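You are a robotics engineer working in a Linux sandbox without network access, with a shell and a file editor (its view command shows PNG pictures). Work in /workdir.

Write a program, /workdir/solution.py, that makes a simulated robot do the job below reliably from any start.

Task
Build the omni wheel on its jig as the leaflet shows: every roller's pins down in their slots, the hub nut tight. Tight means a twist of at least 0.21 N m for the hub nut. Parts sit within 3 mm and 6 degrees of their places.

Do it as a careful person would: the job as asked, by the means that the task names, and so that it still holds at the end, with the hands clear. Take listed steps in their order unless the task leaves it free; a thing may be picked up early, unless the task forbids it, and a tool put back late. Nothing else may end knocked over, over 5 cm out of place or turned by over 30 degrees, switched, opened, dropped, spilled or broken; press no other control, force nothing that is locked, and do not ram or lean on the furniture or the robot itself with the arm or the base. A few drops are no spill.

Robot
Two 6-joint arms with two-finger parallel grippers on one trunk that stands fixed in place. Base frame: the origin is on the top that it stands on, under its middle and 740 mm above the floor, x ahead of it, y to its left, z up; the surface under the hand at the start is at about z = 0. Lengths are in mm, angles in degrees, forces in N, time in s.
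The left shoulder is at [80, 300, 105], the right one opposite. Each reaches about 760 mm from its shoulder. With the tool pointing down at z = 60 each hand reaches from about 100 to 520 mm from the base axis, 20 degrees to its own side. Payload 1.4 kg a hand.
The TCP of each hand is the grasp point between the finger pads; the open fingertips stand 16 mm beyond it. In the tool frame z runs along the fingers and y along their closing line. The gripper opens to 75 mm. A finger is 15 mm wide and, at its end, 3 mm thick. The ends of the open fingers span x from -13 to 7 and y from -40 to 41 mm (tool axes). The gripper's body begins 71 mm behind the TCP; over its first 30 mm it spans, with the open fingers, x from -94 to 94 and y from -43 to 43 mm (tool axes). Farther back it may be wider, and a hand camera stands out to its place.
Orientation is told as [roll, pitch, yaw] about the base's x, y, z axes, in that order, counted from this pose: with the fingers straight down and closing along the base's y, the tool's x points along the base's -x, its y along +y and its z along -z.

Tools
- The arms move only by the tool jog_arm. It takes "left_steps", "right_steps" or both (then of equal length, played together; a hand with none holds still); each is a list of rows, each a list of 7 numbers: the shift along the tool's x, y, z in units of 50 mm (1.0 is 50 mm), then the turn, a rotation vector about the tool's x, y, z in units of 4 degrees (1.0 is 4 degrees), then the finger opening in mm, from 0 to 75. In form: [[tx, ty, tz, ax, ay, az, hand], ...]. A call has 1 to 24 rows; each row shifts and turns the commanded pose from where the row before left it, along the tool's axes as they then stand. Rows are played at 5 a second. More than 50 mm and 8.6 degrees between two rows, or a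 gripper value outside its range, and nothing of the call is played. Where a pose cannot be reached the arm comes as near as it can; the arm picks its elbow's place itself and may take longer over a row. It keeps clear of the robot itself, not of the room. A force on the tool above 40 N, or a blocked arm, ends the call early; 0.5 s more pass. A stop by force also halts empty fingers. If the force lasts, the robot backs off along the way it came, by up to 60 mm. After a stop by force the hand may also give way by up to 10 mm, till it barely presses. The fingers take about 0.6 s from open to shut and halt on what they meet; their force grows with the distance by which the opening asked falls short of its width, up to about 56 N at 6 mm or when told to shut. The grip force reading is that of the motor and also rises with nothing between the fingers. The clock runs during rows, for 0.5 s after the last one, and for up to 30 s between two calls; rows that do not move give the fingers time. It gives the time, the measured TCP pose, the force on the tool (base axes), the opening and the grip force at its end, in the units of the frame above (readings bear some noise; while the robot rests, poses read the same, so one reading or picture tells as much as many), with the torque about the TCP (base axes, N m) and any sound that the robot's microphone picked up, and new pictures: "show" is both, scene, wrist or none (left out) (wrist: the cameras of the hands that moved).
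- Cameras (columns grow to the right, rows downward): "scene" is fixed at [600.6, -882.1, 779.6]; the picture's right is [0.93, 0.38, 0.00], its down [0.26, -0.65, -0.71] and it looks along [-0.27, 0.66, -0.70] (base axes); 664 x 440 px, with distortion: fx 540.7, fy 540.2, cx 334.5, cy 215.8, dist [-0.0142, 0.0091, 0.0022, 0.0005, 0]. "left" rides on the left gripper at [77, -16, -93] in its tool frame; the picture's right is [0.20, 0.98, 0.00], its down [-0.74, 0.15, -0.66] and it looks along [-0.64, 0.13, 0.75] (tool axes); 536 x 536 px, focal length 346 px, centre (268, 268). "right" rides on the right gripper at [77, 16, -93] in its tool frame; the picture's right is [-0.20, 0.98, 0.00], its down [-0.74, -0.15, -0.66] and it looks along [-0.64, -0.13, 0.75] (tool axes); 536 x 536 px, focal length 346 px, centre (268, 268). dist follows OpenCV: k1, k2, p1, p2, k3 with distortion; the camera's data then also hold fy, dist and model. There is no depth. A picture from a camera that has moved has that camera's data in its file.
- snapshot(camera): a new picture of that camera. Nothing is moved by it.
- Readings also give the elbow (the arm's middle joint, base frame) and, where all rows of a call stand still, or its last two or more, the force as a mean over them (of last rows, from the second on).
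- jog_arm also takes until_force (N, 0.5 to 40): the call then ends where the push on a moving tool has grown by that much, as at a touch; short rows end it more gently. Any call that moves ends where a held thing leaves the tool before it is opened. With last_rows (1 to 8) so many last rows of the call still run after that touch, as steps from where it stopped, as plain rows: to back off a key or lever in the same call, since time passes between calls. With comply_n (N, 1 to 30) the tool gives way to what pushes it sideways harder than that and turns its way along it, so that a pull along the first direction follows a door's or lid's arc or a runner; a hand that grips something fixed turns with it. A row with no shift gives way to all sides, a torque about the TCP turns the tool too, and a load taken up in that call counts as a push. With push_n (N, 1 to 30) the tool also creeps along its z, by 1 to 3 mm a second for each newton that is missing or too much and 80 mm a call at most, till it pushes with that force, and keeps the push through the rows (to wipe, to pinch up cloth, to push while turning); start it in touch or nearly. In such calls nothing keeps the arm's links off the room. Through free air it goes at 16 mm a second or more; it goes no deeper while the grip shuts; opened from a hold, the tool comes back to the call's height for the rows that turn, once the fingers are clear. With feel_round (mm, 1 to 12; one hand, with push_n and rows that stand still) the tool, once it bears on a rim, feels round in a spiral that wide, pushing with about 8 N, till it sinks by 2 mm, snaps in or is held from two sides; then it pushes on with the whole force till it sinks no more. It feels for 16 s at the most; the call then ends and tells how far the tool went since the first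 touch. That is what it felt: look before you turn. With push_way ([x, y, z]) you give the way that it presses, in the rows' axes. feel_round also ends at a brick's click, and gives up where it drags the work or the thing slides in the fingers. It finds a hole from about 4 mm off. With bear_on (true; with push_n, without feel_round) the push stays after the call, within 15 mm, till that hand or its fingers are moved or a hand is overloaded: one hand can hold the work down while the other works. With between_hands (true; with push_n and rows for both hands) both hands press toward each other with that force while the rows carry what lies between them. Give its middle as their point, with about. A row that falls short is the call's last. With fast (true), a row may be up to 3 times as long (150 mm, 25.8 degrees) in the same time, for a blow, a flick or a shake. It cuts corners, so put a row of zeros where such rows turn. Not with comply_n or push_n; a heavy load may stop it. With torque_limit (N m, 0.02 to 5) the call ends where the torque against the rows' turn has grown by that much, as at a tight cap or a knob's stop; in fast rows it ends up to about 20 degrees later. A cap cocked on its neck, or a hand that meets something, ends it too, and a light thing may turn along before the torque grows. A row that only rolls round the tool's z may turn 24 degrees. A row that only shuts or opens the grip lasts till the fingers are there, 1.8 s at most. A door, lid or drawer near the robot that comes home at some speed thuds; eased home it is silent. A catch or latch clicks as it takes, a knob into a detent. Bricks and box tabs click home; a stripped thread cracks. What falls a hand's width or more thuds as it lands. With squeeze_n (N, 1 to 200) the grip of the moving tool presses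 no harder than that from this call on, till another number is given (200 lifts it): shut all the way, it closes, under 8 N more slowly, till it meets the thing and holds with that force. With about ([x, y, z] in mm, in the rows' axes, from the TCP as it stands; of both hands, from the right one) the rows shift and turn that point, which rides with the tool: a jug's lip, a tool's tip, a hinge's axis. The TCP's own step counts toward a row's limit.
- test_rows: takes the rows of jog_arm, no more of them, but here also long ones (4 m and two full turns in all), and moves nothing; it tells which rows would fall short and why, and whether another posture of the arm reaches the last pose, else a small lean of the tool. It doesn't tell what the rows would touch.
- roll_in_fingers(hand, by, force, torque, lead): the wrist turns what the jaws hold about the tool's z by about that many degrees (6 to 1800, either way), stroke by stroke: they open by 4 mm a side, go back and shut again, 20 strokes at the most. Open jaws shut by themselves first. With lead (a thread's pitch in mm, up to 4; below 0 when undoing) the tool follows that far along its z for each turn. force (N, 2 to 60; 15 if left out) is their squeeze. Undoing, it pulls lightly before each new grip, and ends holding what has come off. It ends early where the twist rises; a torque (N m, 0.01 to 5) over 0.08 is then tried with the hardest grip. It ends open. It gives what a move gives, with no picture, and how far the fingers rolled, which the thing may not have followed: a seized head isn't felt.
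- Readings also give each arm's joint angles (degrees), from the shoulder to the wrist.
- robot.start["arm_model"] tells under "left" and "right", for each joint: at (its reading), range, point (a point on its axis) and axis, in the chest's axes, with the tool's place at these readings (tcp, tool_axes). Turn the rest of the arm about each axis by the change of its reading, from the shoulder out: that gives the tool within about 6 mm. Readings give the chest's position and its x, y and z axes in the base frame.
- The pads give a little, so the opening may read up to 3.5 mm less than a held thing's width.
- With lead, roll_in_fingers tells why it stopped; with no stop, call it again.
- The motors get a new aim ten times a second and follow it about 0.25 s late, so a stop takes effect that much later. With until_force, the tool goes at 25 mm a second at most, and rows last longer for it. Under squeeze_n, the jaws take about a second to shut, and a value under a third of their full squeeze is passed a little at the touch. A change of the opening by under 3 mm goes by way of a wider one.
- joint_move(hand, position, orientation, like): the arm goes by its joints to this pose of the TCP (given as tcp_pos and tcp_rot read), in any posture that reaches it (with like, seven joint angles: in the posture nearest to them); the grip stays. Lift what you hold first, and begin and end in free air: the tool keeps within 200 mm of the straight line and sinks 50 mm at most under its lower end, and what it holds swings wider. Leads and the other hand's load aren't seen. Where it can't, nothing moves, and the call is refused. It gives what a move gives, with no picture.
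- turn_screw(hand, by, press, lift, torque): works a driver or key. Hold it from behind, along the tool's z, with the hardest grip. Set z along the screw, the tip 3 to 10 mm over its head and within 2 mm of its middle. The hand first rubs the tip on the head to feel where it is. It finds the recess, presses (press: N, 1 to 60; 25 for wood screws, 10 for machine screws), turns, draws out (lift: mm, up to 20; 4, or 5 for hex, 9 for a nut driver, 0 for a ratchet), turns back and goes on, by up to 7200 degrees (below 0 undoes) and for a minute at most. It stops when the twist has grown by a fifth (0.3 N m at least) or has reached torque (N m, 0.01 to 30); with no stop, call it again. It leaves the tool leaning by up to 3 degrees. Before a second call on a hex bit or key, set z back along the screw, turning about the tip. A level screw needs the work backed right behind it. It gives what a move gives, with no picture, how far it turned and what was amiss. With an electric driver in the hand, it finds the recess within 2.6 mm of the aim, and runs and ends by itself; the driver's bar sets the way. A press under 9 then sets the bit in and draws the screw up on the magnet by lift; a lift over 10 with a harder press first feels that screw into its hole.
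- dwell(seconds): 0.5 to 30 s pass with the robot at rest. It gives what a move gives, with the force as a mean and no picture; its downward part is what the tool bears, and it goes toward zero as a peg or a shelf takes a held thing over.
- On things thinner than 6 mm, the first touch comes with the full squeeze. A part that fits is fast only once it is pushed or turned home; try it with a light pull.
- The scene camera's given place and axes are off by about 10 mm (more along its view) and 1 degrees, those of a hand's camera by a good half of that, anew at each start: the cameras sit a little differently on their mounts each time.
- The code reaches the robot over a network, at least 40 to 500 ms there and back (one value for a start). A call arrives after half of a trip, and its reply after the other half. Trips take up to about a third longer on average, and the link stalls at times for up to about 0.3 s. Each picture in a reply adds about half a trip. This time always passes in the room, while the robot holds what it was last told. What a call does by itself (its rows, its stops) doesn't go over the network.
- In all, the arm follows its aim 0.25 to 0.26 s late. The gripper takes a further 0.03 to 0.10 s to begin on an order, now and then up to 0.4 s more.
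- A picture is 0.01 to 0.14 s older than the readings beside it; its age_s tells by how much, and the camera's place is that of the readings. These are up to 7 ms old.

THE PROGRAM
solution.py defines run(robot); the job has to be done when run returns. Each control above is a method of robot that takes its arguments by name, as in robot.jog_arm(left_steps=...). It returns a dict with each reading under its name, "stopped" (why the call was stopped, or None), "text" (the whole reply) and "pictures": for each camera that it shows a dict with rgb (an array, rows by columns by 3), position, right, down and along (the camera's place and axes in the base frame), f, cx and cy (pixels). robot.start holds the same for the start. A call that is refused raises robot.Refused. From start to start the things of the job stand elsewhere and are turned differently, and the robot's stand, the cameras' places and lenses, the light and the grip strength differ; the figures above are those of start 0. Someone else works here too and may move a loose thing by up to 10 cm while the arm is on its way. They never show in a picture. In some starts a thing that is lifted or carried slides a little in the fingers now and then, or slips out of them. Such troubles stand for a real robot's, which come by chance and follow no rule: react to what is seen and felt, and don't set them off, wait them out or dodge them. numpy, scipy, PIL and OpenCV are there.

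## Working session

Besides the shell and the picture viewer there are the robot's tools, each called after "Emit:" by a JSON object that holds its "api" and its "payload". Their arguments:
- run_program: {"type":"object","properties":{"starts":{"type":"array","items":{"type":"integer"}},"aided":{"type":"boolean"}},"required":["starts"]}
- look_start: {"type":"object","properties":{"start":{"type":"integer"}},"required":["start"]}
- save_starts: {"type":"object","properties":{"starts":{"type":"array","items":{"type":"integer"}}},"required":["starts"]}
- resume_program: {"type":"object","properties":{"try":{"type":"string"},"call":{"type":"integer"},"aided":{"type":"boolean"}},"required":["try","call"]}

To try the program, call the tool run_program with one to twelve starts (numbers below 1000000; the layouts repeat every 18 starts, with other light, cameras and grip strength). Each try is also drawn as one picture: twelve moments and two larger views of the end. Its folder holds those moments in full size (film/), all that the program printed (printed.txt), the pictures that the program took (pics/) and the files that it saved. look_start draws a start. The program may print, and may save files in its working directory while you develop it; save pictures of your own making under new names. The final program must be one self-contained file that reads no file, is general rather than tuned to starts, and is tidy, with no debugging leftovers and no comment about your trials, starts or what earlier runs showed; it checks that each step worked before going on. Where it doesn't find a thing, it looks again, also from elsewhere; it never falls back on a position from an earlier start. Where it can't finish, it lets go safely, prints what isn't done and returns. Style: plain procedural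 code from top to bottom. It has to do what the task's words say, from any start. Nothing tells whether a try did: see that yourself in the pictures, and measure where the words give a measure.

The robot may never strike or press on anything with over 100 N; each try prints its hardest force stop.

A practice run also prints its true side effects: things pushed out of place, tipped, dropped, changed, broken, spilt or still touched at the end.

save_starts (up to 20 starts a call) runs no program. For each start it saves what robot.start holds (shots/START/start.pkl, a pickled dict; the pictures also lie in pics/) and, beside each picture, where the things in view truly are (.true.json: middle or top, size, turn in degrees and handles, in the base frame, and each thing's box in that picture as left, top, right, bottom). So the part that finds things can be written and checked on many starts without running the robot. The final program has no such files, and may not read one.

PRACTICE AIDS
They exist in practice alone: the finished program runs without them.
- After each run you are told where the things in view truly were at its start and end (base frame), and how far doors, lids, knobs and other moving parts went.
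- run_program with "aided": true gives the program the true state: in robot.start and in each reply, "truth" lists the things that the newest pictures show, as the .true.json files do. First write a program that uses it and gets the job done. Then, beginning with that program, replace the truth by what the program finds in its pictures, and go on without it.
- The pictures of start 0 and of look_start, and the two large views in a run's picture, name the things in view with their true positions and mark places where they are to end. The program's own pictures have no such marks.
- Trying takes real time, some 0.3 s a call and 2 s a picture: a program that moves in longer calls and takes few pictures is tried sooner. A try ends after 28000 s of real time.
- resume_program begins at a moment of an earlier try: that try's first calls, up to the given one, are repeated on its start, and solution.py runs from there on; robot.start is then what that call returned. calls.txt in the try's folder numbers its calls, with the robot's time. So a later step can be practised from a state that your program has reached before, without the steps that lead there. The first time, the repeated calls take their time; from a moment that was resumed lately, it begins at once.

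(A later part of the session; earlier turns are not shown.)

```bash
cd /workdir; cat src/g_job.py
```

```text
# ---------------------------------------------------------------- taking and putting

def see_loose(view, thing):
    """Measures a loose thing that the hand has come to. Tells whether it is about where it was."""
    before = thing['pose']
    if thing['kind'] == 'roller':
        tilt = 6 if on_wheel(before) or not lies_flat(thing) else 0.3
        pose, share = or_propped(view, *fit_roller(view, before, [8, 8, 6, 0.1, tilt, 10], (20, 12, 8, 5, 3)))
        sketch(view, pose, roller_outline(view), f'r{share:.2f}')  #DBG
        pose = pose if share > 0.7 else None
    else:
        pose = fit_shape(view, thing['kind'], before)
    if pose is None:
        thing['sure'] = False
        scan(view, (thing['kind'],))
        return False
    if thing['kind'] == 'roller' and in_holder(before) and lean(pose) < 7:
        moved = shift(*(pose - before)[:2, 3], 0)
        WORLD['cradles'] = [moved @ cradle if in_row(before, cradle) else cradle for cradle in WORLD['cradles']]
        for other in WORLD['loose']:
            if other['kind'] == 'roller' and in_row(before, other['pose']):
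                other['pose'] = moved @ other['pose']
    thing['pose'] = pose
    return apart(pose, before) < 16 and abs(heading(inverse(before) @ pose)) < 12 and lean(inverse(before) @ pose) < 15


def holding(hand):
    return ARM[hand]['held'] is not None and ARM[hand]['opening'] > min(WIDTH[ARM[hand]['held']['kind']] - 7, 15)


def see_held(view, bare=True):
    """Measures how the hand holds its load. Tells whether it could."""
    held = ARM[view['hand']]['held']
    guess = view['tool'] @ held['pose']
    if held['kind'] == 'roller':
        pose, share = fit_roller(view, guess, [2, 1, 2, 0.1, 2, 2], (), bare)
        if share < 0.85:
            fits = [fit_roller(view, guess @ turn(1, pitch), [4, 1.5, 4, 0.1, 6, 2], (14, 9, 5, 3), bare) for pitch in (0, 15, -15)]
            pose, share = max([(pose, share + 0.05)] + fits, key=lambda f: f[1])
        sketch(view, pose, roller_outline(view, bare), f'held {share:.2f}')  #DBG
        pose = upright(pose, -view['tool'][:3, 2]) if share > 0.6 else None
    else:
        pose = fit_shape(view, held['kind'], guess)
    if pose is not None:
        held['pose'] = inverse(view['tool']) @ pose
    return pose is not None


def settle_on(robot, hand, target, point, tolerance, rounds=3):
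    """Trims the posture, by the readings, until a frame on the tool is at the target."""
    for _ in range(rounds):
        miss = to_step(inverse(target) @ tool_now(hand) @ point)
        if np.hypot(*miss[:2]) < tolerance and abs(miss[2]) < 1.6 * tolerance and abs(miss[5]) < 2 * tolerance:
            return
        glide(robot, hand, [solve(hand, target, point, SHOULDER_AND_WRIST if abs(miss[2]) > tolerance else WRIST)])


def let_go(robot, hand, loose=True):
    """Opens the fingers and draws back along them. What they held is then to be looked for there."""
    held = ARM[hand]['held']
    if loose:
        pose = level(tool_now(hand) @ held['pose'], BARREL * (held['kind'] == 'roller'))
        WORLD['loose'].append({'kind': held['kind'], 'pose': pose, 'sure': False, 'failed': 0})
    set_grip(robot, hand, max(WIDTH[held['kind']], ARM[hand]['opening']) + 7, 3)
    ARM[hand]['held'] = None
    move(robot, hand, tool_now(hand) @ shift(0, 0, -28))


def approach(robot, hand, thing, tool, opening, back, over):
    """Brings the tool near a pose at a thing: so far back along the fingers and so far over it.

    Gives that pose as the thing is seen from there, or None.
    """
    grip = inverse(resting(thing)) @ tool
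    hovers = posture_for(hand, shift(0, 0, over) @ tool @ shift(0, 0, -np.arange(44 - over // 2, 20, -4)))
    thing['failed'] += 1
    if not travel(robot, hand, hovers[np.argmax(slack(hand, hovers) > 2)], opening, tool):
        return shun(hand, tool)
    for nearer in (True, False):
        if not see_loose(look(robot, hand), thing):
            log('take: not where it was')  #DBG
            return None if thing['sure'] else shun(hand, tool)
        goal = (level(thing['pose'], thing['pose'][2, 3]) if lies_flat(thing) else thing['pose']) @ grip
        log('take', thing['kind'], to_step(inverse(goal) @ tool_now(hand)), 'at', thing['pose'][:3, 3], thing['pose'][2, :3])  #DBG
        if nearer:
            move(robot, hand, shift(0, 0, over) @ goal @ shift(0, 0, -back))
    return goal


def close_in(robot, hand, goal):
    """Brings the fingertips the last bit of the way."""
    pinch = shift(*(goal @ [0, 0, 11, 1])[:3])
    if np.linalg.norm((goal - tool_now(hand))[:3, 3]) > 12:
        move(robot, hand, goal)
    settle_on(robot, hand, pinch, inverse(goal) @ pinch, 0.9, 4)
    log('take settled', to_step(inverse(pinch) @ tool_now(hand) @ inverse(goal) @ pinch), posture_now(hand))  #DBG


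def take(robot, hand, thing, hold):
    """Picks a thing up. Tells whether the hand now holds it."""
    kind, arm = thing['kind'], ARM[hand]
    held = holds(kind)[0][hold]
    tools, cost = (a[hold] for a in take_costs(hand, thing))
    if not np.isfinite(cost.min()):
        return False
    spare, back, over = (8, 20, 0) if kind == 'roller' else (16, 0, 8)
    goal = approach(robot, hand, thing, tools[cost.argmin()], WIDTH[kind] + spare, back, over)
    if goal is None:
        return False
    close_in(robot, hand, goal)
    set_grip(robot, hand, 0, squeeze_n=SQUEEZE[kind])
    WORLD['loose'] = [t for t in WORLD['loose'] if t is not thing]
    arm['held'], goal = {'kind': kind, 'pose': held}, tool_now(hand)
    if holding(hand):
        move(robot, hand, shift(0, 0, put_rise(kind, thing['pose'])) @ goal)
    if holding(hand) and see_held(look(robot, hand)):
        log('held', arm['opening'], to_step(inverse(held) @ arm['held']['pose']))  #DBG
        arm['held']['from'] = goal @ arm['held']['pose']
        return True
    log('take: not held', arm['opening'])  #DBG
    shun(hand, goal)
    if holding(hand):
        move(robot, hand, goal, touch=True)
    let_go(robot, hand)
    return False


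def draw_nearer(robot, thing):
    """Slides a thing that is too far to take towards an arm. Seen from afar, it may seem farther than it is."""
    plan = plan_pull(thing, 0) or plan_pull(thing, 12) or plan_pull(thing, 24)
    if plan is None:
        raise RuntimeError(f"the {NAMES[thing['kind']]} is out of reach")
    (hand, tool, pull), pinched = plan, thing['kind'] in ('middle', 'cover')
    prepare(robot, hand)
    goal = approach(robot, hand, thing, tool, PINCH_OPENING if pinched else 1, 20, 0 if pinched else 14)
    if goal is None:
        return
    if pinched:
        close_in(robot, hand, goal)
        set_grip(robot, hand, 0, squeeze_n=20)
        goal = tool_now(hand)
    else:
        move(robot, hand, shift(0, 0, 14) @ goal)
        goal = shift(0, 0, -3) @ goal
        move(robot, hand, goal, touch=True)
    look(robot, hand)  #DBG
    glide(robot, hand, along(hand, shift(*np.outer(pull[:3, 3], np.linspace(0.1, 1, 16))) @ goal), touch=True)
    look(robot, hand)  #DBG
    log('pulled', to_step(inverse(pull @ goal) @ tool_now(hand)), ARM[hand]['opening'], ARM[hand]['force'])  #DBG
    if pinched:
        set_grip(robot, hand, PINCH_OPENING, 3)
    move(robot, hand, shift(0, 0, 30) @ tool_now(hand))
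    thing.update(pose=pull @ thing['pose'], sure=False, failed=0)


def carry_over(robot, hand, place):
    """Carries the load to above a place. Gives the turn with which it will go there, or None."""
    held = ARM[hand]['held']
    tools, cost = (a[0] for a in put_costs(hand, held['kind'], place, held['pose'][None]))
    for k in np.argsort(cost)[:3]:
        above = shift(0, 0, put_rise(held['kind'], place)) @ tools[k]
        if np.isfinite(cost[k]) and holding(hand) and travel(robot, hand, posture_for(hand, above), onward=tools[k]) and holding(hand):
            return spins(held['kind'])[0][k]
        if holding(hand):
            shun(hand, tools[k] if np.isfinite(cost[k]) else held['from'] @ inverse(held['pose']))
    return None


def set_down(robot, hand, places):
    """Lays the load at the first of these places that the hand can bring it to, or else back where it was taken."""
    held = ARM[hand]['held']
    for place in places:
        spin = carry_over(robot, hand, place)
        if spin is not None:
            place = place @ spin
            break
    else:
        place = held['from']
        above = posture_for(hand, shift(0, 0, put_rise(held['kind'], place)) @ place @ inverse(held['pose']))
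        if holding(hand) and not (slack(hand, above) > 0 and travel(robot, hand, above)) and holding(hand):
            raise RuntimeError(f"the {NAMES[held['kind']]} cannot be laid down")
    if holding(hand):
        settle_on(robot, hand, shift(0, 0, put_rise(held['kind'], place)) @ place, held['pose'], 1)
        see_held(look(robot, hand))
        move(robot, hand, shift(0, 0, -2) @ place @ inverse(held['pose']), shake=TREMOR, touch=True)
        look(robot, hand)  #DBG
    let_go(robot, hand)
    look(robot, hand)  #DBG


def put_aside(robot, hand):
    """Lays a load that could not be mounted on the bench, or a roller back in its holder, to be taken anew."""
    held, places = ARM[hand]['held'], []
    log('PUT ASIDE', holding(hand))  #DBG
    if holding(hand):
        move(robot, hand, shift(0, 0, max(put_rise(held['kind'], tool_now(hand) @ held['pose']), 10)) @ tool_now(hand))
    if holding(hand) and not (held['kind'] == 'roller' and in_holder(held['from'])):
        places = sorted(bare_spots(held['kind']), key=lambda place: put_costs(hand, held['kind'], place, held['pose'][None])[1].min())
    set_down(robot, hand, places[:6])


def fetch(robot, kind, slots, later=()):
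    """Takes a thing that suits one of the slots, leaving those that the later slots need.

    Gives the hand and the slot's index, or None if it has to be tried again.
    """
    things = find_loose(robot, kind)
    things = [thing for thing in things if on_wheel(thing['pose'])] or things
    costs = transfer_costs(things, [WORLD['wheel'] @ slot for slot in [*slots, *later]], things[0] if len(things) == 1 else None)
    best = costs.min((2, 3))
    due = np.arange(best.shape[1]) < len(slots)
    pairs = zip(*linear_sum_assignment(np.minimum(best, 200) * (1 + 0.1 * due) - 1000 * due))
    row, index = min((pair for pair in pairs if pair[1] < len(slots)), key=lambda pair: best[pair])
    thing, costs, spots = things[row], costs[row, index] - 8 * things[row]['failed'], None
    log('PLAN', kind, costs.min(), thing['pose'][:3, 3], index)  #DBG
    easiest = min(take_costs(hand, thing)[1].min() for hand in HANDS)
    far = min(np.linalg.norm(thing['pose'][:2, 3] - BASE[hand]) for hand in HANDS) > 580
    if far and easiest > 2 * AWKWARD and not in_holder(thing['pose']):
        return draw_nearer(robot, thing)
    if costs.min() > AWKWARD * (4 if kind == 'roller' else 1):     # on the bare bench a roller may roll away
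        survey(robot, ())
        places = bare_spots(kind)
        if places:
            first = transfer_costs([dict(thing, failed=0)], places, thing)[0]
            second = transfer_costs([dict(thing, pose=place, failed=0) for place in places], [WORLD['wheel'] @ slots[index]], thing)[:, 0]
            total = first.min((1, 2)) + second.min((1, 2))
            log('RELAY', total.min(), places[total.argmin()][:3, 3])  #DBG
            if total.min() < costs.min() - 4:
                costs, spots = first[total.argmin()], [places[k] for k in np.argsort(total)[:6]]
    if not np.isfinite(costs.min()):
        log('NOPLAN')  #DBG
        for other in WORLD['loose']:
            if apart(other['pose'], thing['pose']) < 110:
                other.update(sure=False, failed=0)
        WORLD['cradles'] = [cradle for cradle in WORLD['cradles'] if not 10 < apart(cradle, thing['pose']) < 110]
        return None
    side, hold = np.unravel_index(costs.argmin(), costs.shape)
    hand = HANDS[side]
    prepare(robot, hand)
    if not take(robot, hand, thing, hold):
        return None
    if spots is not None:
        return set_down(robot, hand, spots)
    return hand, index


# ---------------------------------------------------------------- mounting

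LEAD = 1.0                # a held roller looks farther from the camera than it is: by about so much along its axis
NUDGES = np.array([[0, 0], [0.7, 0], [-0.7, 0], [0, 0.7], [0, -0.7], [1.3, 0], [-1.3, 0]])


def measure(robot, hand, slot, bare=True):
    """Looks at the load and the wheel. Gives the load's target, its frame on the tool and how far it is off."""
    view, held = look(robot, hand), ARM[hand]['held']
    see_held(view, bare)
    load = view['tool'] @ held['pose'] @ held['unrolled']
    if held['kind'] in ('roller', 'nut') or load[2, 3] > SHAFT_STEP + 5:     # lower down a plate hides the wheel
        see_wheel(view, [(held['kind'], load)] * (held['kind'] != 'roller'))
    if held['kind'] in ('roller', 'nut') and WORLD['seen by'] != hand:
        follow_wheel(view)
    target = WORLD['last seen'] @ slot
    miss = to_step(inverse(target) @ load)
    log('   miss', miss, 'held', to_step(held['pose'])[:3], 'wheel', to_step(WORLD['last seen']), ARM[hand]['force'], ARM[hand]['opening'])  #DBG
    return target, inverse(view['tool']) @ load, miss


def line_up(robot, hand, slot, height, tolerance):
    """Brings the load to this height right above its slot. Gives the last measurement, or None."""
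    for tries_left in range(6, -1, -1):
        if not holding(hand):
            return None
        target, point, miss = measure(robot, hand, slot)
        goal = target @ shift(0, 0, height)
        if WORLD['seen by'] != hand and tries_left < 5:
            return None
        if not tries_left:
            break
        if WORLD['seen by'] != hand:
            move(robot, hand, shift(0, 0, 12) @ tool_now(hand))
        elif abs(miss[2] - height) > 5 or np.hypot(*miss[:2]) > 6 or np.hypot(*miss[3:5]) > 2.5:
            move(robot, hand, goal @ inverse(point))
        elif abs(miss[2] - height) > 2:
            glide(robot, hand, [solve(hand, goal, point, SHOULDER_AND_WRIST)], shake=TREMOR)
        elif np.hypot(*miss[:2]) > tolerance or abs(miss[5]) > min(2 * tolerance, 1.4):
            glide(robot, hand, [solve(hand, goal, point, WRIST)], shake=TREMOR)
        else:
            break
    return (target, point, miss) if np.hypot(*miss[:2]) < 3 else None


def sink(robot, hand, slot, sight, height, limit):
    """Lowers the load to this height. Gives the last measurement, or None if it stays above the limit."""
    for wiggle in (1, 1.5, 2)[:2 if height else 3]:
        target, point, miss = sight
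        goal = target @ shift(0, 0, height - wiggle + (height > 0))
        way = straight(hand, goal @ inverse(point), 6) if miss[2] - height > 12 else [solve(hand, goal, point, SHOULDER_AND_WRIST)]
        glide(robot, hand, way, shake=TREMOR * wiggle, touch=True)
        log('  sink', height, wiggle)  #DBG
        if not holding(hand):
            break
        sight = measure(robot, hand, slot, bare=False)
        if sight[2][2] < (limit if height or wiggle > 1 else 2.2):
            return sight
    return None


def descent(hand, kind, slot):
    """The stages of a load's way down: height and tolerance for lining up, the heights to sink to with their limits, the nudges."""
    if kind == 'roller':
        return [(15.5, 0.5, [(7, 10.5), (0, 4)], shift(ARM[hand]['lead'] + np.array([0, 0.7, -0.7, 1.4, -1.4, 0.35, -0.35]), 0, 0))]
    tip, step = SHAFT_TOP - slot[2, 3], SHAFT_STEP - slot[2, 3]
    if kind == 'nut':
        return [(tip + 4, 0.4, [(tip - 4.5, tip - 2), (THREAD_START, THREAD_START + 4)], shift(*0.7 * NUDGES.T, 0))]
    onto_shaft = [(tip - 10, tip - 5)] + [(step - 4, step - 1)] * (kind == 'middle')
    return [(tip + 4, 0.8, onto_shaft, shift(*NUDGES.T, 0)), (11, 1.3, [(0, 2.2)], turn(2, NUDGES[:, 0] + NUDGES[:, 1] / 2))]


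def mount(robot, hand, slot):
    """Lowers the load onto its place on the wheel and lets go. What does not go down is laid aside."""
    kind = ARM[hand]['held']['kind']
    spin = carry_over(robot, hand, WORLD['wheel'] @ slot)
    if spin is None:
        return put_aside(robot, hand)
    slot, WORLD['seen by'] = slot @ turn(2, heading(spin)), None
    ARM[hand]['held']['unrolled'] = inverse(spin) @ turn(2, heading(spin))
    for clear, tolerance, heights, nudges in descent(hand, kind, slot):
        for nudge in nudges:
            log(' line up', clear, to_step(nudge))  #DBG
            sight = line_up(robot, hand, slot @ nudge, clear, tolerance)
            for height, limit in heights:
                sight = sight and sink(robot, hand, slot @ nudge if height or kind == 'roller' else slot, sight, height, limit)
            if sight or not holding(hand) or WORLD['seen by'] is None:
                break
        if not sight:
            if holding(hand):
                shun(hand, WORLD['wheel'] @ slot @ inverse(ARM[hand]['held']['pose']))
            return put_aside(robot, hand)
    if kind == 'roller':
        ARM[hand]['lead'] = (ARM[hand]['lead'] + nudge[0, 3]) / 2
    let_go(robot, hand, loose=False)
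    return True


def fill_layer(robot, layer):
    """Lays rollers into the five pairs of slots, until a look at the whole wheel shows all of them down."""
    for _ in range(24):
        empty = [k for k in range(5) if (layer, k) not in WORLD['seated']]
        strays = [t for t in WORLD['loose'] if t['kind'] == 'roller' and t['sure'] and on_wheel(t['pose']) and t['pose'][2, 3] > JIG_TOP]
        if not empty and not strays:
            return
        checkpoint(robot, f'roller{layer}{5 - len(empty)}')  #DBG
        fetched = fetch(robot, 'roller', [seat(layer, k) for k in empty or [0]], [seat(1, k) for k in range(5 - 5 * layer)])
        if fetched and not empty:
            put_aside(robot, fetched[0])
        elif fetched:
            hand, k = fetched[0], empty[fetched[1]]
            view = mount(robot, hand, seat(layer, k)) and look(robot, hand)
            seated = view and see_wheel(view) is not None and roller_is_seated(view, seat(layer, k))
            if seated:
                WORLD['seated'].append((layer, k))
            if not seated or len(empty) == 1:
                check_rollers(robot)
    raise RuntimeError('the rollers do not go down into their slots')


def add_part(robot, kind):
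    """Sets a plate or the nut onto the shaft. Tells whether it is in its place."""
    for _ in range(8):
        checkpoint(robot, kind)  #DBG
        fetched = fetch(robot, kind, [PLACES[kind]])
        if fetched:
            mount(robot, fetched[0], PLACES[kind])
            if check_part(robot, fetched[0], kind):
                WORLD['loose'] = [thing for thing in WORLD['loose'] if thing['kind'] != kind]
                return True
            if not any(thing['kind'] == kind and thing['sure'] for thing in WORLD['loose']):
                break
    return False


# ---------------------------------------------------------------- the nut

TWIST = 0.45              # N m to be read at rest: well over the 0.21 asked for, as the reading bears friction


def nut_height(robot, hand, guess):
    """How far above the cover the nut sits on the shaft, or None."""
    view = look(robot, hand)
    place = PLACES['nut'] @ shift(0, 0, guess)
    wheel = see_wheel(view, [('nut', WORLD['last seen'] @ place)])
    pose = None if wheel is None else fit_shape(view, 'nut', wheel @ place)
    log('nut', true('hub nut'), None if wheel is None else to_step(wheel))  #DBG
    return (inverse(wheel @ PLACES['nut']) @ pose)[2, 3] if is_in_place('nut', pose) else None


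def twist(hand, nut):
    """The torque, in N m, with which the hand turns the nut clockwise."""
    lever = (tool_now(hand) - nut)[:3, 3] / 1000
    return (ARM[hand]['torque'] + np.cross(lever, ARM[hand]['force']))[2]


def run_down(robot, hand, nut, poses, nearly_down):
    """Turns the gripped nut through these poses of the tool. Tells whether it resisted.

    Nearly down, the twist is read at rest every few degrees, lest the fingers slide off.
    """
    if nearly_down:
        pieces = [poses[k:k + 2] for k in range(0, len(poses), 2)]
        return any(not glide(robot, hand, along(hand, piece), touch=True) or twist(hand, nut) > 0.15 for piece in pieces)
    return not glide(robot, hand, along(hand, poses), touch=True, torque_limit=0.15) or twist(hand, nut) > 0.15


def pull_tight(robot, hand, nut, hold):
    """Turns the gripped nut on in small steps. Gives the greatest twist that was read."""
    most = 0
    for angle in range(4, 41, 4):
        if not glide(robot, hand, along(hand, nut @ shift(0, 0, -1.5) @ turn(2, [-angle]) @ inverse(hold)), touch=True):
            break
        most = max(most, twist(hand, nut))
        log('  twist', angle, twist(hand, nut), heading(inverse(nut) @ tool_now(hand) @ hold), ARM[hand]['opening'])  #DBG
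        if most > TWIST or (angle >= 12 and most < 0.09):
            break
    return most


def tighten_nut(robot):
    """Runs the nut down stroke by stroke and pulls it tight. Gives the twist that was read."""
    checkpoint(robot, 'tighten')  #DBG
    thing = {'kind': 'nut', 'pose': WORLD['wheel'] @ PLACES['nut'] @ shift(0, 0, THREAD_START), 'sure': True, 'failed': 0}
    WORLD['loose'].append(thing)
    hand, hold, first, span = plan_strokes(thing)
    log('strokes', hand, to_step(hold), first, span)  #DBG
    prepare(robot, hand)
    slot, angles = PLACES['nut'] @ turn(2, first), np.linspace(0, span, int(span / 7.5) + 2)
    strokes = along(hand, WORLD['wheel'] @ slot @ turn(2, -angles) @ inverse(hold))
    park(robot, OTHER[hand], sum((arm_solids(hand, posture) for posture in strokes[::4]), []))
    hover = WORLD['wheel'] @ slot @ shift(0, 0, THREAD_START) @ inverse(hold) @ shift(0, 0, -28)
    if span < 24 or not travel(robot, hand, posture_for(hand, hover), STROKE_OPENING):
        raise RuntimeError('there is no room to turn the nut')
    height, press, drift, snug, unseen = THREAD_START, 1.5, None, False, 0
    for _ in range(int(3600 / span) + 12):
        seen = nut_height(robot, hand, height)
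        unseen = unseen + 1 if seen is None else 0
        if unseen > 3:
            break
        if seen is not None:
            press, height = (min(press + 0.5, 4) if seen > height - 0.15 and seen > 2 else 1.5), seen
        wheel = WORLD['last seen']
        nut = level(wheel @ slot, (wheel @ slot)[2, 3] + height)
        if np.linalg.norm((tool_now(hand) @ hold - nut)[:3, 3]) > 6:
            move(robot, hand, nut @ inverse(hold))
        settle_on(robot, hand, nut, hold, 1.2, 2)
        set_grip(robot, hand, 0, squeeze_n=200 if snug else 35)
        log('regrip', to_step(inverse(nut) @ tool_now(hand) @ hold), ARM[hand]['opening'])  #DBG
        ARM[hand]['held'] = {'kind': 'nut', 'pose': hold}
        poses = shift(*np.outer(np.zeros(3) if drift is None else drift, angles / span)) @ nut @ turn(2, -angles) @ inverse(hold)
        gripped = 25 < ARM[hand]['opening'] < 32
        if gripped and snug:
            reached = pull_tight(robot, hand, nut, hold)
            if reached > TWIST and height < 1.5:
                let_go(robot, hand, loose=False)
                return reached
            if reached > TWIST:     # it binds before it is down: ease it back
                glide(robot, hand, along(hand, nut @ turn(2, [0, 6, 12]) @ inverse(hold)), touch=True)
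            snug = reached > 0.12
        elif gripped:
            snug = run_down(robot, hand, nut, shift(0, 0, -press) @ poses[1:], height < 1.7)
            log('turned', snug, twist(hand, nut), ARM[hand]['opening'], to_step(inverse(nut) @ tool_now(hand) @ hold))  #DBG
        set_grip(robot, hand, STROKE_OPENING, 3)
        ARM[hand]['held'] = None
        step = np.abs((poses - tool_now(hand))[:, :3, :3]).sum((1, 2)).argmin()
        if drift is None and step == len(poses) - 1 and nut_height(robot, hand, height) is not None:
            drift = ((WORLD['last seen'] - wheel) @ [0, 0, JIG_TOP, 1])[:3]
        glide(robot, hand, along(hand, poses[max(step - 1, 0)::-1]))
    move(robot, hand, tool_now(hand) @ shift(0, 0, -28))
    raise RuntimeError('the nut does not get tight')


# ---------------------------------------------------------------- the job

def set_up(robot):
    """Reads the start, finds each hand's camera on its mount and the leaflet, and lifts the hands."""
    start, scene = robot.start, robot.start['pictures']['scene']
    WORLD.update({'leaflet': None, 'wheel': None, 'seen by': None, 'stage': 'hub', 'seated': [], 'loose': [], 'cradles': [],
                  'edges': {}, 'gain': colour_gain(scene), 'scene_fix': np.eye(4), 'camera': np.array(scene['position'], float)})
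    for hand in HANDS:
        ARM[hand] = {'offset': np.zeros(6), 'shift': np.zeros(3), 'grip': 75.0, 'held': None, 'parked': False, 'shunned': [], 'lead': LEAD}
    note(start)
    for hand in HANDS:
        picture, arm = start['pictures'][hand], ARM[hand]
        arm['gain'] = colour_gain(picture)
        arm['eye'], _ = find_eye(make_view(picture, arm['gain'], camera_pose(picture)), read_pose(start, hand), arm['opening'])
        take_aim(start, hand)
    WORLD['leaflet'] = find_leaflet(scene_view(scene))[1]
    for hand in HANDS:
        glide(robot, hand, [raised(hand, posture_now(hand), 175)])


def add_layer(robot, layer, plate):
    """Five rollers and the plate over them. If the plate does not go down, the rollers are checked again."""
    for _ in range(4):
        fill_layer(robot, layer)
        if add_part(robot, plate):
            WORLD['stage'] = plate
            return
        check_rollers(robot)
    raise RuntimeError(f'the {NAMES[plate]} does not go down')


def build(robot):
    set_up(robot)
    find_wheel(robot)
    add_layer(robot, 0, 'middle')
    add_layer(robot, 1, 'cover')
    if not any(add_part(robot, 'nut') for _ in range(4)):
        raise RuntimeError('the nut does not go onto the shaft')
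    return tighten_nut(robot)


def withdraw(robot, hand):
    """Lays down what the hand may still hold and folds the arm away."""
    held = ARM[hand]['held']
    try:
        if held is not None and 'from' in held:
            put_aside(robot, hand)
        elif held is not None:
            let_go(robot, hand)
        park(robot, hand)
    except (RuntimeError, robot.Refused) as trouble:
        print(f'The {hand} hand stays where it is: {trouble}.')


def run(robot):
    try:
        print(f'The wheel is built; the nut took a twist of {build(robot):.2f} N m.')
    except Exception as trouble:
        import traceback; log('TROUBLE', traceback.format_exc())  #DBG
        plates = {'hub': 'both plates', 'middle': 'the cover plate', 'cover': 'no plate'}[WORLD.get('stage', 'hub')]
        print(f"Not finished: {trouble}. Still to mount: {10 - len(WORLD.get('seated', []))} rollers and {plates}; the nut is not tight.")
    for hand in HANDS:
        withdraw(robot, hand)
```

Emit:
{"api": "run_program", "payload": {"starts": [72,73,74,75,77,79,80,83,85,86,87,88]}}

```text
start 72: the program ran to its end; ended at 993 s after 550 calls; force stops 0; side effects: none; picture: runs/022_start72/film.png
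truly, at the start (base frame, mm): middle spoke plate middle [311.0, -1.0, 16.0], turned 127.0 degrees; cover plate middle [575.0, -194.0, 10.0], turned -48.0 degrees; roller middle [183.0, -127.0, 16.0], turned -47.0 degrees; roller middle [215.0, -161.0, 16.0], turned -47.0 degrees; roller middle [246.0, -195.0, 16.0], turned -47.0 degrees; roller middle [277.0, -229.0, 16.0], turned -47.0 degrees; roller middle [308.0, -262.0, 16.0], turned -47.0 degrees; roller middle [463.0, -328.0, 16.0], turned -32.0 degrees; roller middle [502.0, -352.0, 16.0], turned -32.0 degrees; roller middle [541.0, -376.0, 16.0], turned -32.0 degrees; roller middle [580.0, -400.0, 16.0], turned -32.0 degrees; roller middle [619.0, -425.0, 16.0], turned -32.0 degrees; hub nut middle [614.0, -293.0, 8.0], turned 165.0 degrees; wheel hub middle [416.0, -147.0, 72.0], turned -45.0 degrees; roller holder middle [541.0, -376.0, 9.0], turned -32.0 degrees; roller holder middle [246.0, -195.0, 9.0], turned -47.0 degrees
truly, at the end (base frame, mm): middle spoke plate middle [417.0, -149.0, 70.0], turned 95.0 degrees; cover plate middle [418.0, -150.0, 88.0], turned -49.0 degrees; roller middle [465.0, -159.0, 75.0], turned 167.0 degrees; roller middle [442.0, -106.0, 75.0], turned -120.0 degrees; roller middle [422.0, -197.0, 75.0], turned -85.0 degrees; roller middle [385.0, -112.0, 75.0], turned -49.0 degrees; roller middle [372.0, -168.0, 75.0], turned -157.0 degrees; roller middle [369.0, -138.0, 51.0], turned -13.0 degrees; roller middle [412.0, -100.0, 51.0], turned -85.0 degrees; roller middle [392.0, -191.0, 51.0], turned 59.0 degrees; hub nut middle [417.0, -149.0, 105.0], turned 140.0 degrees; roller holder middle [247.0, -196.0, 9.0], turned -47.0 degrees; leaflet middle [582.0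, 113.0, 133.0], turned -42.0 degrees; roller holder middle [541.0, -376.0, 9.0], turned -32.0 degrees; wheel hub middle [416.0, -147.0, 72.0], turned -49.0 degrees
The wheel is built; the nut took a twist of 0.48 N m.

start 73: the program ran to its end; ended at 1147 s after 593 calls; force stops 0; side effects: none; picture: runs/022_start73/film.png
truly, at the start (base frame, mm): middle spoke plate middle [366.0, 158.0, 16.0], turned 132.0 degrees; cover plate middle [449.0, -333.0, 10.0], turned -2.0 degrees; roller middle [160.0, 67.0, 16.0], turned -93.0 degrees; roller middle [158.0, 21.0, 16.0], turned -93.0 degrees; roller middle [156.0, -25.0, 16.0], turned -93.0 degrees; roller middle [154.0, -71.0, 16.0], turned -93.0 degrees; roller middle [152.0, -117.0, 16.0], turned -93.0 degrees; roller middle [287.0, -324.0, 16.0], turned -86.0 degrees; roller middle [290.0, -370.0, 16.0], turned -86.0 degrees; roller middle [293.0, -416.0, 16.0], turned -86.0 degrees; roller middle [296.0, -462.0, 16.0], turned -86.0 degrees; roller middle [298.0, -507.0, 16.0], turned -86.0 degrees; hub nut middle [414.0, -501.0, 8.0], turned -162.0 degrees; wheel hub middle [340.0, -199.0, 72.0], turned -90.0 degrees; roller holder middle [293.0, -416.0, 9.0], turned -86.0 degrees; leaflet middle [621.0, -227.0, 133.0], turned -90.0 degrees
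truly, at the end (base frame, mm): middle spoke plate middle [340.0, -200.0, 70.0], turned -20.0 degrees; cover plate middle [341.0, -199.0, 88.0], turned 52.0 degrees; roller middle [342.0, -151.0, 75.0], turned -92.0 degrees; roller middle [313.0, -160.0, 51.0], turned -56.0 degrees; roller middle [295.0, -182.0, 75.0], turned 159.0 degrees; roller middle [309.0, -238.0, 75.0], turned -128.0 degrees; roller middle [367.0, -241.0, 75.0], turned -56.0 degrees; roller middle [387.0, -187.0, 75.0], turned 15.0 degrees; roller middle [370.0, -162.0, 51.0], turned -127.0 degrees; roller middle [386.0, -217.0, 51.0], turned -19.0 degrees; roller middle [338.0, -249.0, 51.0], turned -92.0 degrees; roller middle [293.0, -213.0, 51.0], turned 17.0 degrees; hub nut middle [340.0, -200.0, 105.0], turned -151.0 degrees; roller holder middle [294.0, -417.0, 9.0], turned -87.0 degrees
The wheel is built; the nut took a twist of 0.55 N m.

start 74: the program ran to its end; ended at 969 s after 500 calls; force stops 0; side effects: none; picture: runs/022_start74/film.png
truly, at the start (base frame, mm): middle spoke plate middle [606.0, 301.0, 16.0], turned -8.0 degrees; cover plate middle [315.0, 1.0, 10.0], turned -1.0 degrees; roller middle [555.0, 461.0, 16.0], turned -156.0 degrees; roller middle [513.0, 442.0, 16.0], turned -156.0 degrees; roller middle [471.0, 423.0, 16.0], turned -156.0 degrees; roller middle [429.0, 404.0, 16.0], turned -156.0 degrees; roller middle [387.0, 385.0, 16.0], turned -156.0 degrees; roller middle [266.0, 144.0, 16.0], turned -165.0 degrees; roller middle [221.0, 133.0, 16.0], turned -165.0 degrees; roller middle [177.0, 121.0, 16.0], turned -165.0 degrees; roller middle [132.0, 109.0, 16.0], turned -165.0 degrees; roller middle [88.0, 97.0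, 16.0], turned -165.0 degrees; hub nut middle [345.0, -170.0, 8.0], turned 57.0 degrees; wheel hub middle [383.0, 185.0, 72.0], turned -135.0 degrees; roller holder middle [471.0, 423.0, 9.0], turned -156.0 degrees; roller holder middle [177.0, 121.0, 9.0], turned -165.0 degrees
truly, at the end (base frame, mm): middle spoke plate middle [381.0, 184.0, 70.0], turned 11.0 degrees; cover plate middle [382.0, 183.0, 88.0], turned -61.0 degrees; roller middle [415.0, 220.0, 75.0], turned 47.0 degrees; roller middle [358.0, 226.0, 75.0], turned 119.0 degrees; roller middle [334.0, 175.0, 75.0], turned -169.0 degrees; roller middle [376.0, 135.0, 75.0], turned -97.0 degrees; roller middle [426.0, 163.0, 75.0], turned -25.0 degrees; roller middle [337.0, 205.0, 51.0], turned -25.0 degrees; roller middle [405.0, 141.0, 51.0], turned -61.0 degrees; roller holder middle [469.0, 422.0, 9.0], turned -155.0 degrees; roller holder middle [178.0, 120.0, 9.0], turned -165.0 degrees; wheel hub middle [383.0, 185.0, 72.0], turned -133.0 degrees; tray middle [-368.0, -693.0, 18.0], turned -135.0 degrees; cell holder middle [-417.0, -559.0, 12.0], turned -135.0 degrees
Not finished: no loose nut was found. Still to mount: 0 rollers and no plate; the nut is not tight.

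start 75: the program ran to its end; ended at 1167 s after 504 calls; force stops 0; side effects: none; picture: runs/022_start75/film.png
truly, at the start (base frame, mm): middle spoke plate middle [674.0, 277.0, 16.0], turned -129.0 degrees; cover plate middle [299.0, -38.0, 10.0], turned 24.0 degrees; roller middle [421.0, 325.0, 16.0], turned -145.0 degrees; roller middle [384.0, 298.0, 16.0], turned -145.0 degrees; roller middle [346.0, 272.0, 16.0], turned -145.0 degrees; roller middle [309.0, 245.0, 16.0], turned -145.0 degrees; roller middle [271.0, 219.0, 16.0], turned -145.0 degrees; roller middle [227.0, 163.0, 16.0], turned -133.0 degrees; roller middle [196.0, 129.0, 16.0], turned -133.0 degrees; roller middle [165.0, 96.0, 16.0], turned -133.0 degrees; roller middle [133.0, 62.0, 16.0], turned -133.0 degrees; roller middle [102.0, 28.0, 16.0], turned -133.0 degrees; hub nut middle [77.0, -89.0, 8.0], turned -26.0 degrees; roller holder middle [346.0, 272.0, 9.0], turned -145.0 degrees; wheel hub middle [383.0, 114.0, 72.0], turned -135.0 degrees; roller holder middle [165.0, 96.0, 9.0], turned -133.0 degrees
truly, at the end (base frame, mm): middle spoke plate middle [382.0, 113.0, 70.0], turned -137.0 degrees; cover plate middle [382.0, 115.0, 88.0], turned 79.0 degrees; roller middle [424.0, 89.0, 75.0], turned -29.0 degrees; roller middle [333.0, 107.0, 75.0], turned -173.0 degrees; roller middle [345.0, 80.0, 51.0], turned -138.0 degrees; roller middle [362.0, 158.0, 75.0], turned -66.0 degrees; roller middle [418.0, 146.0, 75.0], turned -138.0 degrees; roller middle [430.0, 118.0, 51.0], turned -174.0 degrees; roller middle [402.0, 68.0, 51.0], turned -66.0 degrees; roller middle [339.0, 137.0, 51.0], turned -30.0 degrees; roller middle [372.0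, 65.0, 75.0], turned -102.0 degrees; hub nut middle [382.0, 113.0, 105.0], turned 15.0 degrees; roller holder middle [347.0, 273.0, 9.0], turned -145.0 degrees; roller holder middle [165.0, 97.0, 9.0], turned -133.0 degrees; wheel hub middle [383.0, 114.0, 72.0], turned -138.0 degrees; leaflet middle [636.0, -58.0, 133.0], turned -140.0 degrees
The wheel is built; the nut took a twist of 0.47 N m.

start 77: the program ran to its end; ended at 1185 s after 623 calls; force stops 0; side effects: none; picture: runs/022_start77/film.png
truly, at the start (base frame, mm): middle spoke plate middle [729.0, 2.0, 16.0], turned 104.0 degrees; cover plate middle [202.0, -130.0, 10.0], turned 166.0 degrees; roller middle [606.0, 126.0, 16.0], turned 174.0 degrees; roller middle [560.0, 131.0, 16.0], turned 174.0 degrees; roller middle [514.0, 136.0, 16.0], turned 174.0 degrees; roller middle [469.0, 141.0, 16.0], turned 174.0 degrees; roller middle [423.0, 147.0, 16.0], turned 174.0 degrees; roller middle [297.0, 15.0, 16.0], turned -173.0 degrees; roller middle [252.0, 9.0, 16.0], turned -173.0 degrees; roller middle [206.0, 3.0, 16.0], turned -173.0 degrees; roller middle [160.0, -2.0, 16.0], turned -173.0 degrees; roller middle [115.0, -8.0, 16.0], turned -173.0 degrees; hub nut middle [65.0, 81.0, 8.0], turned 48.0 degrees; leaflet middle [355.0, -348.0, 133.0], turned -173.0 degrees; wheel hub middle [401.0, -40.0, 72.0], turned 180.0 degrees; roller holder middle [514.0, 136.0, 9.0], turned 174.0 degrees
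truly, at the end (base frame, mm): middle spoke plate middle [400.0, -40.0, 70.0], turned 105.0 degrees; cover plate middle [399.0, -40.0, 88.0], turned 177.0 degrees; roller middle [413.0, -87.0, 75.0], turned -75.0 degrees; roller middle [362.0, -9.0, 75.0], turned 141.0 degrees; roller middle [418.0, 6.0, 75.0], turned -111.0 degrees; roller middle [388.0, 7.0, 51.0], turned -75.0 degrees; roller middle [351.0, -38.0, 51.0], turned 177.0 degrees; roller middle [383.0, -86.0, 51.0], turned 69.0 degrees; roller middle [360.0, -67.0, 75.0], turned -147.0 degrees; roller middle [449.0, -43.0, 75.0], turned -3.0 degrees; roller middle [441.0, -13.0, 51.0], turned -147.0 degrees; hub nut middle [400.0, -40.0, 105.0], turned -4.0 degrees; leaflet middle [355.0, -348.0, 133.0], turned -173.0 degrees; wheel hub middle [401.0, -40.0, 72.0], turned 177.0 degrees; roller holder middle [510.0, 137.0, 9.0], turned 174.0 degrees; roller holder middle [207.0, 3.0, 9.0], turned -173.0 degrees
The wheel is built; the nut took a twist of 0.48 N m.

start 79: the program ran to its end; ended at 964 s after 551 calls; force stops 0; side effects: none; picture: runs/022_start79/film.png
truly, at the start (base frame, mm): middle spoke plate middle [549.0, 195.0, 16.0], turned -116.0 degrees; cover plate middle [280.0, -105.0, 10.0], turned -159.0 degrees; roller middle [421.0, 345.0, 16.0], turned -138.0 degrees; roller middle [387.0, 314.0, 16.0], turned -138.0 degrees; roller middle [353.0, 283.0, 16.0], turned -138.0 degrees; roller middle [319.0, 252.0, 16.0], turned -138.0 degrees; roller middle [285.0, 221.0, 16.0], turned -138.0 degrees; roller middle [242.0, 52.0, 16.0], turned -146.0 degrees; roller middle [204.0, 26.0, 16.0], turned -146.0 degrees; roller middle [166.0, 0.0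, 16.0], turned -146.0 degrees; roller middle [128.0, -26.0, 16.0], turned -146.0 degrees; roller middle [90.0, -52.0, 16.0], turned -146.0 degrees; hub nut middle [6.0, -103.0, 8.0], turned 21.0 degrees; roller holder middle [353.0, 283.0, 9.0], turned -138.0 degrees; wheel hub middle [383.0, 114.0, 72.0], turned -135.0 degrees; leaflet middle [526.0, -152.0, 133.0], turned -134.0 degrees
truly, at the end (base frame, mm): middle spoke plate middle [382.0, 113.0, 70.0], turned -138.0 degrees; cover plate middle [381.0, 112.0, 88.0], turned -139.0 degrees; roller middle [392.0, 161.0, 51.0], turned -102.0 degrees; roller middle [340.0, 137.0, 51.0], turned 150.0 degrees; roller middle [333.0, 108.0, 75.0], turned -174.0 degrees; roller middle [424.0, 88.0, 75.0], turned -30.0 degrees; roller middle [418.0, 145.0, 75.0], turned -138.0 degrees; roller middle [402.0, 68.0, 51.0], turned -66.0 degrees; roller middle [430.0, 118.0, 51.0], turned -174.0 degrees; roller middle [346.0, 80.0, 51.0], turned 43.0 degrees; roller middle [371.0, 65.0, 75.0], turned -102.0 degrees; roller middle [362.0, 158.0, 75.0], turned -66.0 degrees; hub nut middle [382.0, 113.0, 105.0], turned 5.0 degrees; roller holder middle [353.0, 284.0, 9.0], turned -138.0 degrees; leaflet middle [526.0, -152.0, 133.0], turned -134.0 degrees; roller holder middle [168.0, 2.0, 9.0], turned -146.0 degrees
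The wheel is built; the nut took a twist of 0.48 N m.

start 80: the program ran to its end; ended at 818 s after 467 calls; force stops 0; side effects: none; picture: runs/022_start80/film.png
truly, at the start (base frame, mm): middle spoke plate middle [288.0, -33.0, 16.0], turned 55.0 degrees; cover plate middle [527.0, -196.0, 10.0], turned 144.0 degrees; roller middle [117.0, -51.0, 16.0], turned -75.0 degrees; roller middle [129.0, -96.0, 16.0], turned -75.0 degrees; roller middle [141.0, -140.0, 16.0], turned -75.0 degrees; roller middle [153.0, -185.0, 16.0], turned -75.0 degrees; roller middle [447.0, -304.0, 16.0], turned -40.0 degrees; roller middle [483.0, -333.0, 16.0], turned -40.0 degrees; roller middle [518.0, -362.0, 16.0], turned -40.0 degrees; roller middle [554.0, -392.0, 16.0], turned -40.0 degrees; roller middle [589.0, -421.0, 16.0], turned -40.0 degrees; hub nut middle [344.0, -316.0, 8.0], turned 124.0 degrees; wheel hub middle [381.0, -183.0, 72.0], turned -45.0 degrees; roller holder middle [518.0, -362.0, 9.0], turned -40.0 degrees; roller holder middle [141.0, -140.0, 9.0], turned -75.0 degrees; leaflet middle [625.0, -1.0, 133.0], turned -43.0 degrees
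truly, at the end (base frame, mm): middle spoke plate middle [382.0, -184.0, 70.0], turned 24.0 degrees; cover plate middle [383.0, -185.0, 88.0], turned -49.0 degrees; roller middle [406.0, -142.0, 75.0], turned -120.0 degrees; roller middle [376.0, -135.0, 51.0], turned -84.0 degrees; roller middle [415.0, -220.0, 51.0], turned -48.0 degrees; roller middle [429.0, -195.0, 75.0], turned 168.0 degrees; roller middle [357.0, -226.0, 51.0], turned -120.0 degrees; roller middle [426.0, -164.0, 51.0], turned -156.0 degrees; roller middle [350.0, -147.0, 75.0], turned -48.0 degrees; roller middle [386.0, -232.0, 75.0], turned -84.0 degrees; roller middle [337.0, -203.0, 75.0], turned -156.0 degrees; hub nut middle [382.0, -184.0, 105.0], turned 1.0 degrees; roller holder middle [142.0, -142.0, 9.0], turned -75.0 degrees; wheel hub middle [381.0, -183.0, 72.0], turned -48.0 degrees; leaflet middle [625.0, -1.0, 133.0], turned -43.0 degrees
The wheel is built; the nut took a twist of 0.56 N m.

start 83: the program ran to its end; ended at 927 s after 512 calls; force stops 0; side effects: none; picture: runs/022_start83/film.png
truly, at the start (base frame, mm): middle spoke plate middle [317.0, 79.0, 16.0], turned -59.0 degrees; cover plate middle [549.0, -252.0, 10.0], turned -8.0 degrees; roller middle [88.0, 39.0, 16.0], turned -44.0 degrees; roller middle [121.0, 7.0, 16.0], turned -44.0 degrees; roller middle [154.0, -25.0, 16.0], turned -44.0 degrees; roller middle [187.0, -57.0, 16.0], turned -44.0 degrees; roller middle [220.0, -89.0, 16.0], turned -44.0 degrees; roller middle [364.0, -275.0, 16.0], turned -44.0 degrees; roller middle [397.0, -306.0, 16.0], turned -44.0 degrees; roller middle [430.0, -338.0, 16.0], turned -44.0 degrees; roller middle [464.0, -370.0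, 16.0], turned -44.0 degrees; roller middle [497.0, -401.0, 16.0], turned -44.0 degrees; hub nut middle [500.0, -62.0, 8.0], turned -52.0 degrees; roller holder middle [430.0, -338.0, 9.0], turned -44.0 degrees; wheel hub middle [381.0, -112.0, 72.0], turned -45.0 degrees; roller holder middle [154.0, -25.0, 9.0], turned -44.0 degrees
truly, at the end (base frame, mm): middle spoke plate middle [382.0, -113.0, 70.0], turned -121.0 degrees; cover plate middle [383.0, -113.0, 88.0], turned 23.0 degrees; roller middle [337.0, -132.0, 75.0], turned 23.0 degrees; roller middle [430.0, -125.0, 75.0], turned -13.0 degrees; roller middle [386.0, -163.0, 75.0], turned -85.0 degrees; roller middle [407.0, -72.0, 75.0], turned 59.0 degrees; roller middle [350.0, -76.0, 75.0], turned 131.0 degrees; roller middle [334.0, -102.0, 51.0], turned -13.0 degrees; roller middle [357.0, -155.0, 51.0], turned -121.0 degrees; roller middle [414.0, -150.0, 51.0], turned -49.0 degrees; roller middle [427.0, -94.0, 51.0], turned 23.0 degrees; roller middle [377.0, -65.0, 51.0], turned -85.0 degrees; hub nut middle [382.0, -113.0, 105.0], turned -42.0 degrees; roller holder middle [155.0, -26.0, 9.0], turned -44.0 degrees; roller holder middle [430.0, -338.0, 9.0], turned -44.0 degrees; wheel hub middle [381.0, -112.0, 72.0], turned -49.0 degrees
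The wheel is built; the nut took a twist of 0.46 N m.

start 85: the program ran to its end; ended at 1065 s after 493 calls; force stops 0; side effects: none; picture: runs/022_start85/film.png
truly, at the start (base frame, mm): middle spoke plate middle [370.0, 41.0, 16.0], turned -19.0 degrees; cover plate middle [616.0, -197.0, 10.0], turned -47.0 degrees; roller middle [166.0, 28.0, 16.0], turned -50.0 degrees; roller middle [195.0, -7.0, 16.0], turned -50.0 degrees; roller middle [225.0, -42.0, 16.0], turned -50.0 degrees; roller middle [254.0, -77.0, 16.0], turned -50.0 degrees; roller middle [284.0, -113.0, 16.0], turned -50.0 degrees; roller middle [507.0, -280.0, 16.0], turned -46.0 degrees; roller middle [538.0, -313.0, 16.0], turned -46.0 degrees; roller middle [570.0, -346.0, 16.0], turned -46.0 degrees; roller middle [602.0, -380.0, 16.0], turned -46.0 degrees; roller middle [634.0, -413.0, 16.0], turned -46.0 degrees; hub nut middle [461.0, -373.0, 8.0], turned 43.0 degrees; leaflet middle [602.0, 100.0, 133.0], turned -42.0 degrees; roller holder middle [225.0, -42.0, 9.0], turned -50.0 degrees; roller holder middle [570.0, -346.0, 9.0], turned -46.0 degrees
truly, at the end (base frame, mm): middle spoke plate middle [417.0, -149.0, 70.0], turned -49.0 degrees; cover plate middle [418.0, -150.0, 88.0], turned -49.0 degrees; roller middle [369.0, -138.0, 51.0], turned -13.0 degrees; roller middle [462.0, -129.0, 51.0], turned -157.0 degrees; roller middle [392.0, -191.0, 51.0], turned -121.0 degrees; roller middle [443.0, -107.0, 75.0], turned -121.0 degrees; roller middle [372.0, -168.0, 75.0], turned 22.0 degrees; roller middle [386.0, -111.0, 75.0], turned -49.0 degrees; roller middle [464.0, -160.0, 75.0], turned -13.0 degrees; roller middle [421.0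, -197.0, 75.0], turned -85.0 degrees; hub nut middle [417.0, -149.0, 105.0], turned 40.0 degrees; roller holder middle [226.0, -43.0, 9.0], turned -50.0 degrees; leaflet middle [602.0, 100.0, 133.0], turned -42.0 degrees; wheel hub middle [416.0, -147.0, 72.0], turned -49.0 degrees
The wheel is built; the nut took a twist of 0.50 N m.

start 86: the program ran to its end; ended at 919 s after 532 calls; force stops 0; side effects: none; picture: runs/022_start86/film.png
truly, at the start (base frame, mm): middle spoke plate middle [257.0, -5.0, 16.0], turned -32.0 degrees; cover plate middle [566.0, -294.0, 10.0], turned -54.0 degrees; roller middle [82.0, -70.0, 16.0], turned -38.0 degrees; roller middle [118.0, -99.0, 16.0], turned -38.0 degrees; roller middle [154.0, -127.0, 16.0], turned -38.0 degrees; roller middle [190.0, -155.0, 16.0], turned -38.0 degrees; roller middle [226.0, -184.0, 16.0], turned -38.0 degrees; roller middle [386.0, -321.0, 16.0], turned -40.0 degrees; roller middle [421.0, -351.0, 16.0], turned -40.0 degrees; roller middle [457.0, -380.0, 16.0], turned -40.0 degrees; roller middle [492.0, -410.0, 16.0], turned -40.0 degrees; roller middle [527.0, -439.0, 16.0], turned -40.0 degrees; hub nut middle [212.0, -404.0, 8.0], turned 154.0 degrees; roller holder middle [456.0, -380.0, 9.0], turned -40.0 degrees; wheel hub middle [345.0, -218.0, 72.0], turned -45.0 degrees; roller holder middle [154.0, -127.0, 9.0], turned -38.0 degrees
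truly, at the end (base frame, mm): middle spoke plate middle [346.0, -219.0, 70.0], turned -48.0 degrees; cover plate middle [347.0, -220.0, 88.0], turned -48.0 degrees; roller middle [322.0, -261.0, 51.0], turned -120.0 degrees; roller middle [391.0, -199.0, 51.0], turned -156.0 degrees; roller middle [299.0, -209.0, 51.0], turned -12.0 degrees; roller middle [394.0, -230.0, 75.0], turned -12.0 degrees; roller middle [302.0, -239.0, 75.0], turned -156.0 degrees; roller middle [314.0, -183.0, 75.0], turned -48.0 degrees; roller middle [370.0, -177.0, 75.0], turned -120.0 degrees; roller middle [351.0, -268.0, 75.0], turned 96.0 degrees; hub nut middle [346.0, -219.0, 105.0], turned 43.0 degrees; roller holder middle [154.0, -127.0, 9.0], turned -38.0 degrees
The wheel is built; the nut took a twist of 0.45 N m.

start 87: the program ran to its end; ended at 972 s after 558 calls; force stops 0; side effects: none; picture: runs/022_start87/film.png
truly, at the start (base frame, mm): middle spoke plate middle [232.0, 141.0, 16.0], turned 35.0 degrees; cover plate middle [481.0, 142.0, 10.0], turned 95.0 degrees; roller middle [199.0, -67.0, 16.0], turned -22.0 degrees; roller middle [241.0, -84.0, 16.0], turned -22.0 degrees; roller middle [284.0, -101.0, 16.0], turned -22.0 degrees; roller middle [327.0, -119.0, 16.0], turned -22.0 degrees; roller middle [369.0, -136.0, 16.0], turned -22.0 degrees; roller middle [467.0, -136.0, 16.0], turned 11.0 degrees; roller middle [512.0, -127.0, 16.0], turned 11.0 degrees; roller middle [557.0, -119.0, 16.0], turned 11.0 degrees; roller middle [603.0, -110.0, 16.0], turned 11.0 degrees; roller middle [648.0, -101.0, 16.0], turned 11.0 degrees; hub nut middle [742.0, 240.0, 8.0], turned -52.0 degrees; leaflet middle [400.0, 355.0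, 133.0], turned -3.0 degrees; wheel hub middle [399.0, 40.0, 72.0], turned 0.0 degrees; roller holder middle [284.0, -101.0, 9.0], turned -22.0 degrees
truly, at the end (base frame, mm): middle spoke plate middle [400.0, 40.0, 70.0], turned 69.0 degrees; cover plate middle [400.0, 42.0, 88.0], turned 69.0 degrees; roller middle [449.0, 38.0, 51.0], turned -2.0 degrees; roller middle [387.0, 87.0, 75.0], turned 105.0 degrees; roller middle [417.0, 86.0, 51.0], turned 70.0 degrees; roller middle [413.0, -7.0, 51.0], turned -74.0 degrees; roller middle [362.0, 71.0, 51.0], turned -38.0 degrees; roller middle [437.0, 9.0, 75.0], turned -39.0 degrees; roller middle [351.0, 42.0, 75.0], turned 177.0 degrees; roller middle [382.0, -5.0, 75.0], turned -111.0 degrees; roller middle [441.0, 67.0, 75.0], turned 33.0 degrees; hub nut middle [400.0, 40.0, 105.0], turned -119.0 degrees; leaflet middle [400.0, 355.0, 133.0], turned -3.0 degrees; wheel hub middle [399.0, 40.0, 72.0], turned -2.0 degrees; roller holder middle [285.0, -102.0, 9.0], turned -22.0 degrees; roller holder middle [562.0, -118.0, 9.0], turned 11.0 degrees
The wheel is built; the nut took a twist of 0.58 N m.

start 88: the program ran to its end; ended at 951 s after 522 calls; force stops 0; side effects: none; picture: runs/022_start88/film.png
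truly, at the start (base frame, mm): middle spoke plate middle [341.0, -1.0, 16.0], turned -60.0 degrees; cover plate middle [565.0, -299.0, 10.0], turned -46.0 degrees; roller middle [116.0, -162.0, 16.0], turned -12.0 degrees; roller middle [161.0, -171.0, 16.0], turned -12.0 degrees; roller middle [206.0, -180.0, 16.0], turned -12.0 degrees; roller middle [251.0, -190.0, 16.0], turned -12.0 degrees; roller middle [296.0, -199.0, 16.0], turned -12.0 degrees; roller middle [353.0, -298.0, 16.0], turned -61.0 degrees; roller middle [375.0, -338.0, 16.0], turned -61.0 degrees; roller middle [397.0, -378.0, 16.0], turned -61.0 degrees; roller middle [420.0, -418.0, 16.0], turned -61.0 degrees; roller middle [442.0, -458.0, 16.0], turned -61.0 degrees; hub nut middle [777.0, -272.0, 8.0], turned -158.0 degrees; roller holder middle [397.0, -378.0, 9.0], turned -61.0 degrees; wheel hub middle [416.0, -147.0, 72.0], turned -45.0 degrees; roller holder middle [206.0, -180.0, 9.0], turned -12.0 degrees
truly, at the end (base frame, mm): middle spoke plate middle [417.0, -149.0, 70.0], turned -48.0 degrees; cover plate middle [418.0, -150.0, 88.0], turned -48.0 degrees; roller middle [441.0, -106.0, 75.0], turned 60.0 degrees; roller middle [373.0, -169.0, 75.0], turned 24.0 degrees; roller middle [411.0, -100.0, 51.0], turned -83.0 degrees; roller middle [465.0, -159.0, 75.0], turned -12.0 degrees; roller middle [384.0, -113.0, 75.0], turned -48.0 degrees; roller middle [422.0, -198.0, 75.0], turned -84.0 degrees; roller middle [369.0, -139.0, 51.0], turned -11.0 degrees; roller middle [393.0, -191.0, 51.0], turned -119.0 degrees; roller middle [461.0, -128.0, 51.0], turned 25.0 degrees; roller middle [451.0, -185.0, 51.0], turned -47.0 degrees; hub nut middle [417.0, -149.0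, 105.0], turned -169.0 degrees; roller holder middle [397.0, -379.0, 9.0], turned -61.0 degrees; roller holder middle [206.0, -180.0, 9.0], turned -12.0 degrees; wheel hub middle [416.0, -148.0, 72.0], turned -46.0 degrees
The wheel is built; the nut took a twist of 0.52 N m.
```

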